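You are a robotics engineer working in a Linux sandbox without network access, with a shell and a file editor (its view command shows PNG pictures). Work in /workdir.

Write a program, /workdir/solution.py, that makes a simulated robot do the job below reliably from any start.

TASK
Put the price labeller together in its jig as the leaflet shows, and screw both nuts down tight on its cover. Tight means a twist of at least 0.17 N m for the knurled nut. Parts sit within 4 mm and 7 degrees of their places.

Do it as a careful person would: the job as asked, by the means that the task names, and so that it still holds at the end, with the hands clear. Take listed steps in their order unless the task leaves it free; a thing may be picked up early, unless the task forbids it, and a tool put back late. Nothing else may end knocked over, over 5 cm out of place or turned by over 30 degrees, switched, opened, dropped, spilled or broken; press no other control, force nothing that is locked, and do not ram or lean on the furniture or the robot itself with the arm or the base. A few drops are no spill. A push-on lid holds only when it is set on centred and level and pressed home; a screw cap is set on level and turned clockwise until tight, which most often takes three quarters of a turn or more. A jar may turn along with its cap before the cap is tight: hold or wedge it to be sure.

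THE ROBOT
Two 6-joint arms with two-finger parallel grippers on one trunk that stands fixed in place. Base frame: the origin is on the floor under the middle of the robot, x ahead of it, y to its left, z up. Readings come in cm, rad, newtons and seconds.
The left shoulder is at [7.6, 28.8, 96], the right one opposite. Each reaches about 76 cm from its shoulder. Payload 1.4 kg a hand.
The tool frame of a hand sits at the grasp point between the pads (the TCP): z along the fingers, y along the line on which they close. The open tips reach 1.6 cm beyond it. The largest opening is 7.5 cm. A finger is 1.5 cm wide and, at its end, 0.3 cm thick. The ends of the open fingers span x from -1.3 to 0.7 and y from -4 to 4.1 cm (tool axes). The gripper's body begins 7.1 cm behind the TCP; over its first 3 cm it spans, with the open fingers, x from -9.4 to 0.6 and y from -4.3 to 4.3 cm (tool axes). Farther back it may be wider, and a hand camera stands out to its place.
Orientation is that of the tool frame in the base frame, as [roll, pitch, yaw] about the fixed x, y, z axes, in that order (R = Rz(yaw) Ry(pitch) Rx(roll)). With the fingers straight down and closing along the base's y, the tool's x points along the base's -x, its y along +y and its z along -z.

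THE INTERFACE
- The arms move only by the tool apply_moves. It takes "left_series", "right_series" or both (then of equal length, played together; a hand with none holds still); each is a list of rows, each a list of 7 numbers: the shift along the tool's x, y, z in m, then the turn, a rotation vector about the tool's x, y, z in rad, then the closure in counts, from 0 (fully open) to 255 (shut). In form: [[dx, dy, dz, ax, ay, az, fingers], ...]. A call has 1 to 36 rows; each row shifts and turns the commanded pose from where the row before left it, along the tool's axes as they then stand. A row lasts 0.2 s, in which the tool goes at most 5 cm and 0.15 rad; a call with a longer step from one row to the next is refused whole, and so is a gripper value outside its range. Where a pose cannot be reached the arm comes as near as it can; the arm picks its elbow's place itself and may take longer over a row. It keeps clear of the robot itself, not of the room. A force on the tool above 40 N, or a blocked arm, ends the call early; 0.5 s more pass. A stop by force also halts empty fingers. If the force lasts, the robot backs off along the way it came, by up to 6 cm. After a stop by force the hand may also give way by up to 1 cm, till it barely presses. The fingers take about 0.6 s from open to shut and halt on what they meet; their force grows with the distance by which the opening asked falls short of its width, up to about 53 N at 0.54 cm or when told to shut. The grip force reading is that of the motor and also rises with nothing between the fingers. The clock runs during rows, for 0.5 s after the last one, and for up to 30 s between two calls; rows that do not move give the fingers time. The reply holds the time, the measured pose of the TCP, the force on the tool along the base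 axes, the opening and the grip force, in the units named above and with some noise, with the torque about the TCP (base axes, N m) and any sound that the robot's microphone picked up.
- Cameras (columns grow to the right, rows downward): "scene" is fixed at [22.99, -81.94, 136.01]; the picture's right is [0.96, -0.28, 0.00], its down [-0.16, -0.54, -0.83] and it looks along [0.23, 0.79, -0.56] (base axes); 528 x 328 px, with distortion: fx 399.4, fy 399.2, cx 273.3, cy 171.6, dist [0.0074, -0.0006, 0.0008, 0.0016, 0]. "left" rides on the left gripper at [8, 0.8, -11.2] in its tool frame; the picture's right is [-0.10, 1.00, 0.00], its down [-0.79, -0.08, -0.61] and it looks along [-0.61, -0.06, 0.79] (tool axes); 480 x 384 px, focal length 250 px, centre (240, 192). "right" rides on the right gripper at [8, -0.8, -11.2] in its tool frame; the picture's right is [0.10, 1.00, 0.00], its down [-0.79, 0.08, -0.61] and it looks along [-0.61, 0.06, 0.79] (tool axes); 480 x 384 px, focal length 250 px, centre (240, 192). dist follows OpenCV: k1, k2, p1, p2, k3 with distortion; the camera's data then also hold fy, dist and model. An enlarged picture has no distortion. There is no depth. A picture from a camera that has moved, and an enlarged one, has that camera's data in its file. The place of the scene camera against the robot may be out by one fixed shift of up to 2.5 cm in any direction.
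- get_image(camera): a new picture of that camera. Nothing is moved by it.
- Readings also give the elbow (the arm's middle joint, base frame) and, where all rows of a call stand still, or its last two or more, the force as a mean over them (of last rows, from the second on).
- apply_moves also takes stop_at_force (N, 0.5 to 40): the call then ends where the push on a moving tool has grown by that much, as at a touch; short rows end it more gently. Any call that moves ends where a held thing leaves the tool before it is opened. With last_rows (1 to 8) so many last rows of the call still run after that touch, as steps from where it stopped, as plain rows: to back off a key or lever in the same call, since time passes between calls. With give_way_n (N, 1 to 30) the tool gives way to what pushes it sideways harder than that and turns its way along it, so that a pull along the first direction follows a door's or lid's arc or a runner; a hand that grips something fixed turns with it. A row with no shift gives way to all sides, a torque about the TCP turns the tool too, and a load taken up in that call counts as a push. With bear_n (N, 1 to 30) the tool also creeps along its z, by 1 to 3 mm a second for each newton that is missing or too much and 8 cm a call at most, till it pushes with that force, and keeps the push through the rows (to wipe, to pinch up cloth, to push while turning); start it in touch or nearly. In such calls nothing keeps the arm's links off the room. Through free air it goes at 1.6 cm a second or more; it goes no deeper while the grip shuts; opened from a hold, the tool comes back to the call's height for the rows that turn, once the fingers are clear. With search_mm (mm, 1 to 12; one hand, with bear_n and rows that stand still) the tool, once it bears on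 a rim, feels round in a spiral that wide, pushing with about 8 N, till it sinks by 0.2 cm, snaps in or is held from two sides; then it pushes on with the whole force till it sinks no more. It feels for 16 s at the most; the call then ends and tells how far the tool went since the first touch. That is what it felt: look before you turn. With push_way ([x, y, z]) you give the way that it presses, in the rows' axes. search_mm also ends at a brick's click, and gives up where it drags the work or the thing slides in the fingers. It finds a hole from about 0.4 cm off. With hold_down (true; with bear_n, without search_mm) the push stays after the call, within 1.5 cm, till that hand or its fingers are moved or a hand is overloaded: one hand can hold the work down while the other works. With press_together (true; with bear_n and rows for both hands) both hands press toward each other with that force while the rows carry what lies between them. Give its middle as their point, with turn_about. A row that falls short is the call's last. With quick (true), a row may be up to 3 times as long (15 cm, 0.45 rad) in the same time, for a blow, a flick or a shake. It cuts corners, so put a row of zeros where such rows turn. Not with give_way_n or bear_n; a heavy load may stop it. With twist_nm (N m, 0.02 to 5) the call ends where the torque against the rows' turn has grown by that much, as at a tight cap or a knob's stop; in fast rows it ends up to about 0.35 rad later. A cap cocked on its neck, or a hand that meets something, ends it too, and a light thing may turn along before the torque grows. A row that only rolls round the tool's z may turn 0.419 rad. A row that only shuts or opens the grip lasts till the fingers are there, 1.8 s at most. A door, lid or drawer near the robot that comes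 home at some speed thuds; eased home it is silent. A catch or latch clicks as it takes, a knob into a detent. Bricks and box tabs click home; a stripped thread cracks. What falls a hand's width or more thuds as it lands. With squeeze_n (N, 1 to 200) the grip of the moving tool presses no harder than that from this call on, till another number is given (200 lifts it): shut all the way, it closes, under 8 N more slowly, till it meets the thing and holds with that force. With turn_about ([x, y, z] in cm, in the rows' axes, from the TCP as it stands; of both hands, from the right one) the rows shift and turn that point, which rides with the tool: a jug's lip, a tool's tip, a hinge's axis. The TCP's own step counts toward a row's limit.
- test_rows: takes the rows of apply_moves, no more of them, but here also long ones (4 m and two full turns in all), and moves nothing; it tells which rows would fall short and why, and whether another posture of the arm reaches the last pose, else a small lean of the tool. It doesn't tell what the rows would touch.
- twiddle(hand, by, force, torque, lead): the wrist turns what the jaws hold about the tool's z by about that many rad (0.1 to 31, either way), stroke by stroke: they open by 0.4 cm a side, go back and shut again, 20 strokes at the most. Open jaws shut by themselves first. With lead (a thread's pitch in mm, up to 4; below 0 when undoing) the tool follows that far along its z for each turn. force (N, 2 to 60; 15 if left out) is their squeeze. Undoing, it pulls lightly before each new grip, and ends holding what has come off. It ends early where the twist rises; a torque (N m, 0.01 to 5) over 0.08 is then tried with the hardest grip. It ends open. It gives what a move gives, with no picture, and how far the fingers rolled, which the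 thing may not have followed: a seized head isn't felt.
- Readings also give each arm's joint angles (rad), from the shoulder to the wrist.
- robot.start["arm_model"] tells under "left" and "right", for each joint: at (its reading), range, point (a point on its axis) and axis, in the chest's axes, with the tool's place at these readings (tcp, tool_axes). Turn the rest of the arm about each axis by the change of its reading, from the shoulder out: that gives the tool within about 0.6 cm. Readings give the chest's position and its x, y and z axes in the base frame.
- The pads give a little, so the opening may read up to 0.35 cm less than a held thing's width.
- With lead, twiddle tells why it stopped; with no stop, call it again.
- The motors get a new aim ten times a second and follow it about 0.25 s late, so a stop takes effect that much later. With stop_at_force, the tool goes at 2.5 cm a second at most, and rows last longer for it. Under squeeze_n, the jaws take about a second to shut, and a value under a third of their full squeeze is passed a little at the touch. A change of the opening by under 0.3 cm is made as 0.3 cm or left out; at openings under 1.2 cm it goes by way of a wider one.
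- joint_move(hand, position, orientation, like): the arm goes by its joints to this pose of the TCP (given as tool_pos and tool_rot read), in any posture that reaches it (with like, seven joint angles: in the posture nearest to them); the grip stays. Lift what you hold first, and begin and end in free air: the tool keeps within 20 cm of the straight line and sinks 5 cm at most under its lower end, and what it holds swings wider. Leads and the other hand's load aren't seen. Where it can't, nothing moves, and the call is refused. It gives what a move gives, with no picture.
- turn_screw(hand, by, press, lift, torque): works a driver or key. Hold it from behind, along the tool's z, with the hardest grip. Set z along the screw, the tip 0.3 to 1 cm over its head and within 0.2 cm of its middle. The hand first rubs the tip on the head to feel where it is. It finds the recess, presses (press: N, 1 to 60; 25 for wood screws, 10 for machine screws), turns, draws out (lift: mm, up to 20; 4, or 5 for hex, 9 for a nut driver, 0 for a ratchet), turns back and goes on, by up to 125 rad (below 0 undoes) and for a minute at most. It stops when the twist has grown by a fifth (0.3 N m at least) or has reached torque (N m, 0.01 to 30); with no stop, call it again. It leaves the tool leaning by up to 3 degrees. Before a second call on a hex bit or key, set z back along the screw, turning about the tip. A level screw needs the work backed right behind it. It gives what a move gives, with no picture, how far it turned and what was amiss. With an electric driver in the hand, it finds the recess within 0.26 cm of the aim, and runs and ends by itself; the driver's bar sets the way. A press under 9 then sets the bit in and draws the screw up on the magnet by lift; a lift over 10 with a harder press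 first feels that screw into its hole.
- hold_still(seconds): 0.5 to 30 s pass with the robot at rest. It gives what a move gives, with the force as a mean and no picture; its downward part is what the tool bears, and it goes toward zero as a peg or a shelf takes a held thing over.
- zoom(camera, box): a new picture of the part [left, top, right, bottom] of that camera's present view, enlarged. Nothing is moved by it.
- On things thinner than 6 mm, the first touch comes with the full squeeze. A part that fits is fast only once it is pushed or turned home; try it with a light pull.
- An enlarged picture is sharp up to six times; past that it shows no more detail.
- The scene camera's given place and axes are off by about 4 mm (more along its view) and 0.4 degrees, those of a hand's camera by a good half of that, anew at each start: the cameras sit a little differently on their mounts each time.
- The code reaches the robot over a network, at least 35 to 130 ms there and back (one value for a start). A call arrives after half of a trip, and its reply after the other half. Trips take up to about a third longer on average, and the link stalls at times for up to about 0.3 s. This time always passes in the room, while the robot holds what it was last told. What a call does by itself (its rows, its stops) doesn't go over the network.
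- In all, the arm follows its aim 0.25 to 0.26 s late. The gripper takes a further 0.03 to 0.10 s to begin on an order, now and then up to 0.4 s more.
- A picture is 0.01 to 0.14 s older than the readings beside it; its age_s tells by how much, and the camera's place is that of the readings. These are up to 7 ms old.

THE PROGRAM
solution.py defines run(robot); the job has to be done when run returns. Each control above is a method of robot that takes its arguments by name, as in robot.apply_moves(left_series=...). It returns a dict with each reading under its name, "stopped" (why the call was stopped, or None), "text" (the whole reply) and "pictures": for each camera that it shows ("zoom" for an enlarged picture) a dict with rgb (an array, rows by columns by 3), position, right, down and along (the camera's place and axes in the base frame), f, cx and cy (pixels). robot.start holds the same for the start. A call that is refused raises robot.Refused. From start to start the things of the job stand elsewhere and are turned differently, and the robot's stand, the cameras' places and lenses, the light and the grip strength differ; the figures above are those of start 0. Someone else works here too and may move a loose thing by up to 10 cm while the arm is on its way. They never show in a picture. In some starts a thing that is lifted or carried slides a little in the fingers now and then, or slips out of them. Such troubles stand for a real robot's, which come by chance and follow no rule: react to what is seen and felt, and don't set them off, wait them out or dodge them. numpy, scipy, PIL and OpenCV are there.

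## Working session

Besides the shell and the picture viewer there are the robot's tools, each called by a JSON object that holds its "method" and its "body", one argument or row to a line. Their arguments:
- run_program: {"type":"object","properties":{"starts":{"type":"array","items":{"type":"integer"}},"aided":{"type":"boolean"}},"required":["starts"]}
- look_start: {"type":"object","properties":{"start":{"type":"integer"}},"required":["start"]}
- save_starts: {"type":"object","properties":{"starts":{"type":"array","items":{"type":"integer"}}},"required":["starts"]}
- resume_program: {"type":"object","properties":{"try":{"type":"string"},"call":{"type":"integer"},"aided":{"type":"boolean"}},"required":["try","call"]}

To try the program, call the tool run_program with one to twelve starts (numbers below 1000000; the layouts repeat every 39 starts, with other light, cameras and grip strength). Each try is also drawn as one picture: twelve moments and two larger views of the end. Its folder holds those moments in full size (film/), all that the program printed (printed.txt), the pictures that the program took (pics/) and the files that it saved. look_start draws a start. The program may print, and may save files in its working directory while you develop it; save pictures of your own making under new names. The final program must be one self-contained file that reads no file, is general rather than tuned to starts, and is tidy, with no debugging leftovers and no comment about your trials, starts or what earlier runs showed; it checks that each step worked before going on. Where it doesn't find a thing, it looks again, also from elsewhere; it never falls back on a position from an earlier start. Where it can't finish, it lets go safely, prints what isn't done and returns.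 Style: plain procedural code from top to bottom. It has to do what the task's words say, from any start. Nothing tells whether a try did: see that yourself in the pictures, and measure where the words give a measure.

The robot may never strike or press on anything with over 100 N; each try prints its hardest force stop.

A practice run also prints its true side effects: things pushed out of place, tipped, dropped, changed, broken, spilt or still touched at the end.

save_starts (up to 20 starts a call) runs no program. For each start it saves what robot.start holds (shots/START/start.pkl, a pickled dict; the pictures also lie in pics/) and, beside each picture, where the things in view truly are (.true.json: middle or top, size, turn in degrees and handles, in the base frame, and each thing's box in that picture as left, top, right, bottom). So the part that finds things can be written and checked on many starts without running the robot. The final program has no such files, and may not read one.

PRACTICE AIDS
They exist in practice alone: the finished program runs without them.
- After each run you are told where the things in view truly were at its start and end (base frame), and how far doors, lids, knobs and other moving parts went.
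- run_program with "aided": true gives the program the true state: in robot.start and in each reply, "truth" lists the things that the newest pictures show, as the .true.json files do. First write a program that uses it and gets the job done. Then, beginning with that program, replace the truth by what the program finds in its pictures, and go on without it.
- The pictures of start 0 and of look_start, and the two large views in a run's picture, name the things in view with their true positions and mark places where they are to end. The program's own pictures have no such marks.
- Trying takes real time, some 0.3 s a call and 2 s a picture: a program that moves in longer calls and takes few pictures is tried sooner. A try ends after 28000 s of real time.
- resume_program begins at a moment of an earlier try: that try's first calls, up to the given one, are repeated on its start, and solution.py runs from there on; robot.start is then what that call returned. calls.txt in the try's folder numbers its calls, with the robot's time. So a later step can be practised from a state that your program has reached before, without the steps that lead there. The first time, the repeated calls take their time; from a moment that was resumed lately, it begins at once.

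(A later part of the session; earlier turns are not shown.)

```bash
cd /workdir && sed -n 330,574p src/f_find.py
```

```text
        pose = fit_part(kind, pose, agreed, [0.05, 0.05, 0.05, tilt, tilt, tilt], reach, blockers)[0]
        pose = shifted(pose, np.linalg.solve(weights, pulls))
    if kind == "spring":
        return refine_spring(pose, views, blockers)
    score = np.mean([fit_part(kind, pose, [view], np.repeat([0.2, tilt / 4], 3), 0.4, blockers)[1] for view in views])
    pose = upright(kind, pose)
    return score * coloured(kind, pose, views, blockers) * (1 - 0.04 * lean(pose) * (kind != "print head")), pose


def rested(things, kind, pose):
    """The pose made level and set on the table or board, where it nearly is."""
    axis = np.argmax(np.abs(pose[2, :3]))
    skew = np.cross(pose[:3, axis] * np.sign(pose[2, axis]), UP)
    if np.linalg.norm(skew) < min(0.09, 0.25 / size_of(kind)):
        pose = nudged(pose, np.r_[0, 0, 0, skew], middle_of(kind, pose))
    drop = min(point[2] - support(things, point) for point in carry(pose, SHAPES[kind]["points"]))
    return shifted(pose, -drop * UP) if abs(drop) < 0.6 else pose


# ---------------------------------------------------------------- looking over the table

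WINDOWS = ((8, 3), (10, 21), (24, 22), (24, 38), (10, 38), (-3, 38), (-18, 38), (-18, 21), (-3, 20), (-17, 4))
SIDE_VIEWS = (((0.7, 0), (-0.7, 0.35)), ((-0.8, 0), (0.6, 0.35)), ((1.1, 0.1), (-0.2, 0.2)))
SURE, FAIR = 0.68, 0.6
TABLE_EDGE = 26.0


def around(point, half):
    return point + np.array([(x, y, z) for x in (-half, half) for y in (-half, half) for z in (-1, 1)])


def take_turn(scene, arm):
    """Get the other arm out of this one's way."""
    for other in scene["arms"]:
        if other is not arm and not other["parked"] and other["load"] is None:
            park(other)
    arm["parked"] = False
    return arm


def arm_near(scene, point):
    """The arm on the point's side of the jig, with its fingers shut so that they hide little."""
    arm = take_turn(scene, scene["arms"][int(point[1] < 0.5 * scene["jig"][1, 3])])
    if arm["closure"] < 255:
        set_fingers(arm, 0)
    return arm


def look_from(arm, target, distance, aside, pitch, half=None):
    """A picture of the surroundings of the target, or None if the arm finds no place for it."""
    pose = viewpoint(arm, target, distance, aside, pitch)
    if pose is None or swing(arm, pose):
        return None
    return look(arm, None if half is None else around(target, half))


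def find_furniture(scene):
    """Add the leaflet's stand and the two boards to the things."""
    jig = scene["jig"]
    for aside in (0, 0.4, -0.4):
        view = look_from(arm_near(scene, carry(jig, (14, -20, 0))), carry(jig, (14, 0, 1)), 42, aside, -0.15)
        fits = [fit_shape(LEAFLET, jig @ flat(18, y, 0, yaw), [view], [1.5, 2, 0.1, 0.003, 0.003, 0.07], 3)
                for y in (-4, 0, 4) for yaw in (-0.17, 0, 0.17) if view is not None]
        pose, score, _ = max(fits, key=lambda fit: fit[1], default=(None, 0, 0))
        if score > 0.75:
            put(scene["leaflet"], pose)
            break
    for shape, side in zip(BOARDS[::-1], (-1, 1)):
        middle = carry(jig, (-3, 30 * side, 0))
        for aside in (0, 0.4, -0.4):
            view = look_from(arm_near(scene, middle), middle, 42, aside, -0.15, 22)
            if view is not None:
                poses = [flat(*middle, yaw) for yaw in np.radians(np.arange(-16, 17, 2))]
                pose = match(plan_layers(view, middle, 28, 2), view, shape, poses, middle, 9, 2)[0][1]
                pose, score, _ = fit_shape(shape, pose, [view], [0.5, 0.5, 0.1, 0.004, 0.004, 0.03], 0.8)
                if score > 0.5:
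                    scene["things"].append(new_thing("board", shape, flat(*pose[:2, 3], TABLE, heading(pose))))
                    break


def windows(scene):
    """Middles of patches that cover the table around the jig."""
    middles = [carry(scene["jig"], (x, y * side, 0.4)) for side in (1, -1) for x, y in WINDOWS]
    return [np.r_[max(middle[0], 27), middle[1:]] for middle in middles]


def overlook(scene, arm, middle, aside, screens):
    """The pose that shows most of the patch around this point, preferably from this side."""
    points = middle + np.array([(x, y, 0) for x in np.linspace(-11, 11, 9) for y in np.linspace(-11, 11, 9)])
    points, best = points[points[:, 0] > scene["jig"][0, 3] - TABLE_EDGE], (-np.inf, None)
    for more in (0, 0.4, -0.4, 0.8, -0.8, 1.2, -1.2, 1.6, -1.6):
        pose = viewpoint(arm, middle, 35, aside + more, -0.15)
        if pose is not None and len(points):
            view = eye_of(arm, pose)
            shown = np.all(np.abs(project(view, points) / view["centre"] - 1) < 0.97, 1)
            shown &= ~hidden(points, view["pose"][:3, 3], screens + placed(hand_shape(0.0)["solids"][:-1], pose), 0.25)
            best = max(best, (shown.mean() - 0.06 * abs(more), pose), key=lambda entry: entry[0])
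    return best[1]


def scan(scene, middle, kinds, aside=0.0):
    """Note what looks like a part of these kinds in the patch around this point."""
    arm = arm_near(scene, middle)
    screens = [solid for thing in scene["things"] if thing["berth"] for solid in thing["solids"]]
    pose = overlook(scene, arm, middle, aside, screens)
    if pose is None or swing(arm, pose):
        return
    for large in (False, True):
        wanted = [kind for kind in kinds if (size_of(kind) > 5) == large]
        if wanted:
            view = look(arm, around(middle, 22 if large else 11))
            scene["guesses"] += [
                guess for guess in guesses(view, wanted, middle, 12, 4 if large else 5)
                if guess[0] > 0.5 and not hidden(middle_of(*guess[1:])[None], view["pose"][:3, 3], screens, 0.3)[0]]


def on_jig(scene, point, margin=0.0):
    return np.all(np.abs(carry(inverse(scene["jig"]), point)[:2]) - margin < (7.2, 14.2))


def is_phantom(scene, kind, pose):
    """The jig's dark edges can pass for the lever or the print head, but at a pose in which these could not rest."""
    middle, points = middle_of(kind, pose), carry(pose, SHAPES[kind]["points"])
    gaps = clearances(points, scene["case"]["solids"])
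    if kind == "lever":
        unheld = 0.5 < lean(pose) < 2.6 and not (middle[2] > TABLE + RIM and on_jig(scene, middle, -2.5))
    else:
        unheld = gaps.min() > 0.6 and points[:, 2].min() > TABLE + 2
    return unheld or np.mean(gaps < -0.3) > 0.1


def taken(scene, part, pose):
    """Whether another thing, the jig or the table's edge explains what was seen at this pose."""
    middle = middle_of(part["kind"], pose)
    solids = [solid for thing in others(scene["things"], part) if thing["kind"] in (*SHAPES, "goods", "leaflet")
              for solid in thing["solids"]]
    if middle[0] < scene["jig"][0, 3] - TABLE_EDGE + 1 or on_jig(scene, middle) and not part["handled"]:
        return True
    if part["kind"] == "lever" and on_jig(scene, middle, 0.8):
        return is_phantom(scene, "lever", pose)
    if part["kind"] == "print head" and on_jig(scene, middle, 2) and is_phantom(scene, "print head", pose):
        return True
    if part["kind"] == "cover" and np.all(np.array(unlike("cover", pose, scene["jig"] @ part["seat"])) < (2.5, 0.2)):
        return pose[2, 3] < TABLE + RIM - 0.3
    return clearance(middle[None], solids) < 0.1


def blockers_of(scene, part):
    """What may hide some of this part."""
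    return [solid for thing in others(scene["things"], part) if thing["kind"] in (*SHAPES, "case", "hand")
            for solid in thing["solids"]]


def sight_jig(scene, arm, lift=None):
    """Where the case is by this arm's reckoning in its present posture; it may have been lifted by so much."""
    jig, shape, parts = scene["jig"], CASE, [part for part in scene["parts"] if part["found"]]
    for cover in [part for part in parts if part["kind"] == "cover" and part["done"]]:
        shape, parts = joined(CASE, cover["shape"], inverse(jig) @ cover["pose"]), others(parts, cover)
    blockers = [solid for part in parts for solid in part["solids"]]
    if arm["load"] is not None:
        blockers += placed(arm["load"]["shape"]["solids"], tool(arm) @ arm["held"])
    view = look(arm, case_corners(jig))
    starts = [(jig, 0.004)] + ([] if lift is None else [(shifted(jig, lift), 0.03)])
    fits = [fit_shape(shape, start, [view], np.repeat([0.15, tilt], 3), 0.5, tool(arm)[:3, 3], blockers)
            for start, tilt in starts]
    pose, score, count = max(fits, key=lambda fit: fit[1])
    scene["case missed"] = scene["case missed"] + 1 if score < 0.42 else 0
    if scene["case missed"] > 6:
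        scene["case missed"] = 0
        raise LookupError("the case is no longer seen in its jig")
    return pose if score >= 0.42 and count > 60 else jig


def examine(scene, part, pose, least):
    """Look closely from two sides for the part near this pose. Tells whether it is there, and notes how it lies."""
    kind = part["kind"]
    middle, size = middle_of(kind, pose), size_of(kind)
    arm, views = arm_near(scene, middle), []
    part["looks"] += 1
    for aside, pitch in SIDE_VIEWS[part["looks"] % len(SIDE_VIEWS)]:
        view = look_from(arm, middle, 21 if size < 8 else 32, aside, pitch, size + 1.5)
        if view is not None and on_jig(scene, middle):
            view["pose"] = scene["jig"] @ inverse(sight_jig(scene, arm)) @ view["pose"]
        views += [] if view is None else [view]
    score, pose = identify(kind, pose, views, blockers_of(scene, part)) if views else (0, None)
    mishaps = sum(np.linalg.norm(at[:3, 3] - middle) < size + 2 for arm in scene["arms"] for at in arm["mishaps"])
    if score < np.clip(0.4 + 0.1 * mishaps, least, 0.8) or taken(scene, part, pose):
        part["blanks"].append(middle)
        return False
    note(scene, part, pose if on_jig(scene, middle) else rested(scene["things"], kind, pose))
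    return True


def note(scene, part, pose):
    """Enter where the part is, or that this is not known."""
    scene["things"][:] = others(scene["things"], part) + ([] if pose is None else [put(part, pose)])
    part["found"] = pose is not None


def promise(scene, part, score, pose):
    """A guess's score, less where looks were in vain, and at the jig, whose edges look like the lever's."""
    middle = middle_of(part["kind"], pose)
    blanks = sum(np.linalg.norm(middle - blank) < 3 for blank in part["blanks"])
    return score - 0.15 * blanks - 0.25 * (part["kind"] == "lever" and on_jig(scene, middle, 2.5))


def confirm(scene, part, hope, least):
    """Examine the guesses for this part that promise more than the hope, the best first, until one is borne out."""
    kind = part["kind"]
    for _ in range(4):
        likely = [(promise(scene, part, score, pose), pose) for score, other, pose in scene["guesses"] if other == kind]
        likely = [guess for guess in likely if guess[0] > hope and not taken(scene, part, guess[1])]
        if not likely:
            break
        pose = max(likely, key=lambda guess: guess[0])[1]
        scene["guesses"] = [guess for guess in scene["guesses"]
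                            if guess[1] != kind or unlike(kind, pose, guess[2])[0] > 2]
        if examine(scene, part, pose, least):
            return True
    return False


def search(scene, part, near):
    """Find a part that is not where it was, beginning around this point."""
    note(scene, part, None)
    scene["guesses"], part["blanks"] = [], []
    near, middles = np.r_[near[:2], TABLE + 0.4], windows(scene)
    if part["handled"]:
        middles += [carry(scene["jig"], (0, y, z)) for y in (-5, 5) for z in (FLOOR + 0.3, RIM + 0.9)]
    for aside, least in ((0.0, SURE), (0.6, FAIR), (-0.6, FAIR)):
        for middle in [near] + sorted(middles, key=lambda middle: np.linalg.norm(middle - near)):
            scan(scene, middle, [part["kind"]], aside)
            if confirm(scene, part, *((0.55, FAIR) if middle is near else (0.75, least))):
                return True
        if confirm(scene, part, 0.5, least):
            return True
    return False


def survey(scene):
    """Find the parts, those with telling colours first."""
    for middle in windows(scene):
        scan(scene, middle, list(SHAPES))
    for part in sorted(scene["parts"], key=lambda part: part["kind"] in ("print head", "lever", "spring")):
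        confirm(scene, part, 0.5, SURE)
```

```bash
cd /workdir && cat src/h_do.py src/y_scene.py src/z_run.py
```

```text
# ---------------------------------------------------------------- taking, carrying and placing

# How far aside, below and above its seat, and how far turned, a part may be seen to lie.
SEATED = {"nut": (0.6, 1.0, 0.55, 0.25), "spring": (0.7, 0.6, 0.35, 0.1)}


def sight_part(scene, arm, part, pose, spread, reach, axes=np.eye(3), pivot=None):
    """The part's pose from one new picture, or None if it does not show near the given one."""
    kind, blockers = part["kind"], blockers_of(scene, part)
    pivot = middle_of(kind, pose) if pivot is None else pivot
    view = look(arm, carry(pose, part["shape"]["points"]), 10 + 12 * reach)
    for wider in (1, 2.5):
        seen, score = fit_part(kind, pose, [view], wider * np.array(spread), wider * reach, blockers, axes, pivot)
        if kind == "spring":
            start = pose if arm["load"] is part else seen
            seen, score = fit_coils(start, view, wider * np.minimum(spread, 0.15), blockers, axes, pivot)
        if score > 0.55:
            return seen
    return None


def sight_load(scene, arm):
    """See how the part lies between the fingers. Tells whether it shows there."""
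    pose, part = tool(arm), arm["load"]
    tilt = min(0.08, 0.4 / size_of(part["kind"]))
    spin = tilt if part["kind"] == "cover" else 0.015
    seen = sight_part(scene, arm, part, pose @ arm["held"], [0.15, 0.05, 0.15, spin, tilt, spin], 0.45, pose[:3, :3],
                      carry(pose, (0.1, 0, 1.2)))
    if seen is not None:
        arm["held"] = inverse(pose) @ seen
    return seen is not None


def holding(arm):
    return arm["load"] is not None and arm["width"] > 0.5


def let_go(scene, arm, margin):
    """Stop pressing, and open the fingers by so much."""
    relax(arm)
    part, arm["load"] = arm["load"], None
    if part is not None:
        note(scene, part, upright(part["kind"], tool(arm) @ arm["held"]))
    set_fingers(arm, arm["width"] + 0.1 + margin)


def lifts_case(scene, arm):
    """Lift the hand a little out of the case. If the case comes along, set it back and tell so."""
    low = tool(arm)
    if low[2, 3] > TABLE + 7 or not on_jig(scene, low[:3, 3]):
        return False
    move(arm, shifted(low, 1.0 * way_in(low)), 0.5)
    here = tool(arm)[:3, 3]
    if carry(sight_jig(scene, arm, here - low[:3, 3]) @ inverse(scene["jig"]), here)[2] < here[2] + 0.45:
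        return False
    move(arm, low, 0.3)
    return True


def rise(scene, arm):
    """Go up to the height of travel, first the way in which things slide out of the fingers."""
    if arm["goal"][2, 3] < CARRY_HEIGHT - 0.5:
        top = lifted(arm["goal"])
        for margin in (0.6, 0.6, 1.0):
            if not lifts_case(scene, arm):
                break
            let_go(scene, arm, margin)
        if abs(arm["goal"][2, 1]) > 0.1:
            move(arm, shifted(arm["goal"], 2 * way_in(arm["goal"])))
        move(arm, top)


def take(scene, part, way):
    """Close the fingers on the part as planned. Tells whether they hold it."""
    arm, grasp, kind = take_turn(scene, way["arm"]), way["grasp"], part["kind"]
    goal = way["pose"] @ grasp["pose"]
    over = (part["points"][:, 2].max() + 0.9 - carry(goal, (0.1, 0, 1.6))[2]) * way_in(goal)
    set_fingers(arm, way["opening"])
    if swing(arm, lifted(shifted(goal, over))):
        return False
    tilt, seen = min(0.03, 0.15 / size_of(kind)), None
    for higher in (0, 3, 6):
        pose = shifted(goal, over + higher * UP)
        if seen is None and reachable(arm, pose) and not approach(arm, pose):
            seen = sight_part(scene, arm, part, part["pose"], [0.25, 0.25, 0.12, tilt, tilt, 2 * tilt], 0.6)
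    if not arm["in_step"] or seen is None or np.any(np.array(unlike(kind, seen, part["pose"])) > (0.9, 0.2)):
        return False
    goal = seen @ inverse(part["pose"]) @ goal
    if approach(arm, shifted(goal, over)) or not settle(arm, goal, 0.13, 0.3):
        return False
    off = (inverse(tool(arm)) @ goal)[:3, 3] * (1, 0, 1)
    set_fingers(arm, 0, HANDLING[kind]["squeeze"])
    part["handled"] = True
    if abs(arm["width"] + 0.1 - grasp["width"]) > 0.4:
        set_fingers(arm, way["opening"])
        return False
    arm.update(load=part, held=frame(off) @ inverse(grasp["pose"]), haven=shifted(goal, 0.1 * UP))
    note(scene, part, None)
    return True


def pick(scene, part, way):
    """Take the part and lift it. Tells whether it came up."""
    arm = way["arm"]
    if take(scene, part, way):
        rise(scene, arm)
    return arm["in_step"] and holding(arm)


def draw_back(arm):
    """Take the open fingers off a part that the other hand holds."""
    move(arm, shifted(arm["goal"], 6 * way_in(arm["goal"])))
    park(arm)


def hand_over(scene, part, way):
    """Hold the part out to the other hand, which puts it down upright. Tells whether that hand got it."""
    giver, taker = way["arm"], way["then"]["arm"]
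    aimed = way["goal"] @ inverse(giver["held"])
    if swing(giver, lifted(aimed)) or approach(giver, aimed) or not holding(giver) or not sight_load(scene, giver):
        return False
    note(scene, part, tool(giver) @ giver["held"])
    hand = new_thing("hand", hand_shape(round(giver["width"], 1)), tool(giver))
    scene["things"].append(hand)
    passed = take(scene, part, dict(way["then"], pose=part["pose"]))
    if not passed:
        draw_back(taker)
    scene["things"][:] = others(scene["things"], hand)
    note(scene, part, None)
    if passed:
        giver["load"] = None
        set_fingers(giver, 3.5)
        draw_back(giver)
        sight_load(scene, taker)
        taker["haven"] = stop_for_load(taker, way["then"])
        set_down(scene, taker, taker["haven"])
    return passed


def height_over(arm, goal):
    """How far the held part is above this pose of it."""
    kind = arm["load"]["kind"]
    return middle_of(kind, tool(arm) @ arm["held"])[2] - middle_of(kind, goal)[2]


def sight_seat(scene, arm, seat):
    """The seat as the arm reckons it in its present posture."""
    return sight_jig(scene, arm) @ inverse(scene["jig"]) @ seat


def hover(scene, arm, seat, height):
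    """Bring the held part exactly over its seat, by sight. Gives the seat as the arm reckons it here, or None."""
    goal = seat
    for extra in (0.5, 0.0, 0.0):
        aimed = goal @ inverse(arm["held"])
        if approach(arm, shifted(aimed, (height + extra) * UP)) or not holding(arm) or not sight_load(scene, arm):
            return None
        if seat_for_load(scene, arm, [seat]) is None:
            return None
        goal = sight_seat(scene, arm, seat)
        if not extra and np.linalg.norm((goal @ inverse(arm["held"]) - aimed)[:3, 3]) < 0.08:
            break
    return None if approach(arm, shifted(goal @ inverse(arm["held"]), height * UP)) else goal


def seat_for_load(scene, arm, seats):
    """The best of these poses for the part as it now lies in the fingers, or None if the hand has no room there."""
    grasp = {"pose": inverse(arm["held"]), "width": arm["width"]}
    seat = best_hold(arm, scene["things"], [shifted(seat, 0.3 * UP) for seat in seats], grasp, (0.4,))[1]
    return None if seat is None else shifted(seat, -0.3 * UP)


def feel_round(arm, reach):
    """Keep pressing and rub the held part round in a widening spiral, so that it drops in where it can."""
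    pose, share = arm["goal"], np.linspace(0, 1, 30)
    radius = np.minimum(1.6 * share, 5 - 5 * share).clip(0, 1)
    offsets = radius[:, None] * np.c_[np.cos(19 * share), np.sin(19 * share), 0 * share]
    return play(arm, [angles_for(arm, shifted(pose, offset * reach)) + arm["trail"] for offset in offsets])


def insert(scene, arm, seat):
    """Lower the held part on to its seat. Tells whether it went in."""
    kind = arm["load"]["kind"]
    entry = HANDLING[kind]["entry"]
    # The cover is hollow, so the studs reach its holes well after they have passed its edge.
    caught = 0.6 if kind == "cover" else entry - 0.8
    for _ in range(4):
        goal = hover(scene, arm, seat, entry + 0.45)
        if goal is None:
            return False
        aimed = goal @ inverse(arm["held"])
        for height in (caught, -0.3) if caught > 0 else (-0.3,):
            stopped = move(arm, shifted(aimed, height * UP), 0.5)
            if not stopped and (height_over(arm, goal) > max(height, 0) + 0.36 or kind == "spring"):
                stopped = feel_round(arm, np.array([0.3, 0.7, 0]) if kind == "spring" else 0.5)
            if stopped or height_over(arm, goal) > max(height, 0) + 0.42:
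                break
        else:
            return holding(arm)
        if not holding(arm) or lifts_case(scene, arm):
            return holding(arm)
        move(arm, shifted(aimed, (entry + 1.2) * UP))
    return False


def over_thread(scene, arm, seat):
    """How far the held nut is above the start of its thread, by sight."""
    sight_load(scene, arm)
    return height_over(arm, sight_seat(scene, arm, seat))


def start_nut(scene, arm, seat):
    """Set the held nut gently on its stud. Tells whether the thread took it; from then on it must not be lifted."""
    for _ in range(7):
        goal = hover(scene, arm, seat, 0.7)
        if goal is None:
            return False
        aimed = goal @ inverse(arm["held"])
        move(arm, shifted(aimed, -0.45 * UP), 0.2, squeeze_n=8)
        height = over_thread(scene, arm, seat)
        for reach in (0.4, 0.6):
            if height > 0.06 and holding(arm) and not feel_round(arm, reach):
                height = over_thread(scene, arm, seat)
        if not holding(arm) or height < 0.13:
            return holding(arm)
        before = height_over(arm, goal)
        move(arm, shifted(aimed, (before + 0.55) * UP), 0.3)
        if height_over(arm, goal) < before + 0.22:
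            move(arm, aimed, 0.3)
            return holding(arm)
        move(arm, shifted(aimed, 1.5 * UP), squeeze_n=HANDLING["nut"]["squeeze"])
    return False


def nut_height(nut):
    """How far the nut on its stud still is from the cover."""
    return nut["pose"][2, 3] - TABLE - NUT_DOWN


def note_upside_down(scene, nut):
    """The thread takes only one face of a nut; the other way up, the nut slides down the stud and spins freely."""
    note(scene, nut, upright("nut", nut["pose"] @ spun("nut", (np.pi, 0, 0))))


def stop_for_load(arm, way):
    """The tool's pose for putting the part down as planned; with the hand as planned, if it cannot turn enough."""
    aimed, planned = way["goal"] @ inverse(arm["held"]), way["goal"] @ way["grasp"]["pose"]
    if reachable(arm, aimed, 0.02) and reachable(arm, lifted(aimed)):
        return aimed
    lowest = [carry(pose @ arm["held"], arm["load"]["shape"]["points"])[:, 2].min() for pose in (aimed, planned)]
    return shifted(planned, (lowest[0] - lowest[1]) * UP)


def set_down(scene, arm, aimed):
    """Lower the held part to this pose of the tool."""
    rise(scene, arm)
    if holding(arm) and not swing(arm, lifted(aimed)) and not approach(arm, shifted(aimed, 1.0 * UP)):
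        move(arm, aimed, 0.5)


def is_seated(scene, part):
    if not part["found"] or part["pose"][2, 2] < 0:
        return False
    kind, seat = part["kind"], scene["jig"] @ part["seat"]
    off = middle_of(kind, part["pose"]) - middle_of(kind, seat)
    aside, below, above, angle = SEATED.get(kind, (0.35, 0.4, 0.3, 0.09))
    return np.linalg.norm(off[:2]) < aside and -below < off[2] < above and unlike(kind, part["pose"], seat)[1] < angle


def locate(scene, part, pose):
    """Find the part again, at this pose if it is there. Near its seat, a doubtful look is repeated from elsewhere."""
    seat = scene["jig"] @ part["seat"]
    found = examine(scene, part, pose, FAIR)
    if unlike(part["kind"], part["pose"], seat)[0] < 1.5 and pose[2, 2] > 0 and not (found and is_seated(scene, part)):
        found = examine(scene, part, seat, FAIR) or found
    return found or search(scene, part, middle_of(part["kind"], pose))


def deliver(scene, part, way):
    """Bring the lifted part where the plan wants it. Tells whether it got there."""
    arm = way["arm"]
    if "then" in way:
        return hand_over(scene, part, way)
    if not way["seats"]:
        part["stops"] += 1
        set_down(scene, arm, stop_for_load(arm, way))
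        return True
    seat = seat_for_load(scene, arm, alike_poses(part["kind"], way["goal"]))
    fit = start_nut if part["kind"] == "nut" else insert
    return seat is not None and not swing(arm, lifted(seat @ inverse(arm["held"]))) and fit(scene, arm, seat)


def bring(scene, part, way):
    """One go at the part; if that fails, it is put back where it lay."""
    arm = way["arm"]
    if not (pick(scene, part, way) and sight_load(scene, arm) and deliver(scene, part, way)):
        arm["mishaps"].append(way["pose"] @ way["grasp"]["pose"])
        if holding(arm):
            set_down(scene, arm, arm["haven"])
    for arm in scene["arms"]:
        if arm["load"] is not None:
            let_go(scene, arm, 0.6)
        rise(scene, arm)


def check(scene, part):
    """Look again at a part that was on its seat, and put it back if it has moved."""
    locate(scene, part, part["pose"])
    return assemble(scene, part)


def assemble(scene, part):
    """Work on the part until it is seen on its seat."""
    for _ in range(8):
        if not part["found"] and not search(scene, part, scene["jig"][:3, 3]):
            return False
        if is_seated(scene, part):
            break
        way = plan(scene, part)
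        if way is not None:
            bring(scene, part, way)
        locate(scene, part, part["pose"])
        if part["kind"] == "nut" and is_seated(scene, part) and nut_height(part) < 0.27:
            note_upside_down(scene, part)
    part["done"] = is_seated(scene, part)
    return part["done"]

# ---------------------------------------------------------------- the job

SEATS = (("print head", flat(*POCKET, FLOOR - 0.02)), ("ink roller", flat(*ROLLER_PIN, FLOOR)),
         ("feed wheel", flat(*WHEEL_PIN, FLOOR)), ("lever", flat(*LEVER_PIN, FLOOR)), ("spring", flat(*CRADLE, 2.65)),
         ("label roll", flat(*HUB, FLOOR)), ("cover", flat(0, 0, RIM)), ("nut", flat(*STUDS[0], THREAD_START)),
         ("nut", flat(*STUDS[1], THREAD_START)))


def new_scene(robot):
    things = [new_thing("shelf", box_shape(0, 17, -46, 46, 83, 89.3), np.eye(4), 0.3)]
    parts = [{"kind": kind, "shape": SHAPES[kind], "berth": 0.0, "seat": seat, "found": False, "handled": False,
              "done": False, "stops": 0, "looks": 0, "blanks": []} for kind, seat in SEATS]
    return {"things": things, "arms": [new_arm(robot, name, things) for name in HANDS], "parts": parts, "guesses": [],
            "case missed": 0}


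def furnish(scene, jig):
    """Enter the case, and keep the hands off the leaflet behind it and the goods on both sides of the table."""
    scene.update(jig=jig, case=new_thing("case", CASE, jig),
                 leaflet=new_thing("leaflet", LEAFLET, jig @ flat(15, 0, 0), 0.6))
    scene["things"][1:] = [scene["case"], scene["leaflet"],
                           new_thing("goods", box_shape(8, 40, 50, 80, 0, 21), jig, 0.5),
                           new_thing("goods", box_shape(6, 40, -80, -45, 0, 9), jig, 0.5)]


def get_bearings(scene):
    """Find the jig, and learn from it how each arm's readings err."""
    for arm in scene["arms"]:
        park(arm)
    for arm in scene["arms"]:
        own = find_jig(take_turn(scene, arm))
        if own is None:
            return False
        anchored = "jig" in scene
        furnish(scene, scene.get("jig", own))
        jig = learn_errors(arm, scene["jig"], anchored)
        if jig is None:
            return False
        furnish(scene, jig)
        park(arm)
        sight_fingers(arm)
    return True


def share_studs(scene):
    """Give each nut the stud on its own side."""
    first, second = scene["parts"][-2:]
    if first["found"] and second["found"] and first["pose"][1, 3] < second["pose"][1, 3]:
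        first["seat"], second["seat"] = second["seat"], first["seat"]


def do_job(scene):
    """Go through the leaflet's steps. Gives what is not done."""
    parts = scene["parts"]
    inside, cover, nuts = parts[:6], parts[6], parts[7:]
    if not get_bearings(scene):
        return "the case was not found in its jig, so nothing is put together"
    find_furniture(scene)
    survey(scene)
    for part in inside:
        if not assemble(scene, part):
            return f"the {part['kind']} is not in its place, and the later steps are not done"
    for part in inside[:-1]:
        if not check(scene, part):
            return f"the {part['kind']} has left its place, and the cover and nuts are not put on"
    if not assemble(scene, cover):
        return "the cover is not on, and the nuts are not put on"
    share_studs(scene)
    loose = [nut for nut in nuts if not tighten(scene, nut)]
    if loose:
        return f"{len(loose)} of the two nuts could not be screwed down tight"
    if not (locate(scene, cover, cover["pose"]) and is_seated(scene, cover)):
        return "both nuts are tight, but the cover is not seen to sit right"
    return None


def clear_hands(scene):
    """Put down what a hand still holds, and take both hands away."""
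    for arm in scene["arms"]:
        part = arm["load"]
        if part is not None:
            on_stud = part["kind"] == "nut" and height_over(arm, scene["jig"] @ part["seat"]) < 0.4
            if holding(arm) and not on_stud:
                set_down(scene, arm, arm["haven"])
            let_go(scene, arm, 0.6)
        elif arm["closure"] == 255 and arm["width"] > 0.5:
            let_go(scene, arm, 0.6)
        rise(scene, arm)
        park(arm)


def run(robot):
    scene = new_scene(robot)
    try:
        undone = do_job(scene)
    except (robot.Refused, LookupError, ValueError, cv2.error) as trouble:
        left = ", ".join(part["kind"] for part in scene["parts"] if not part["done"] or part["kind"] == "nut")
        undone = f"{trouble}; still open: {left}"
    clear_hands(scene)
    print("The labeller is put together and both nuts are tight." if undone is None else f"Not done: {undone}.")
```

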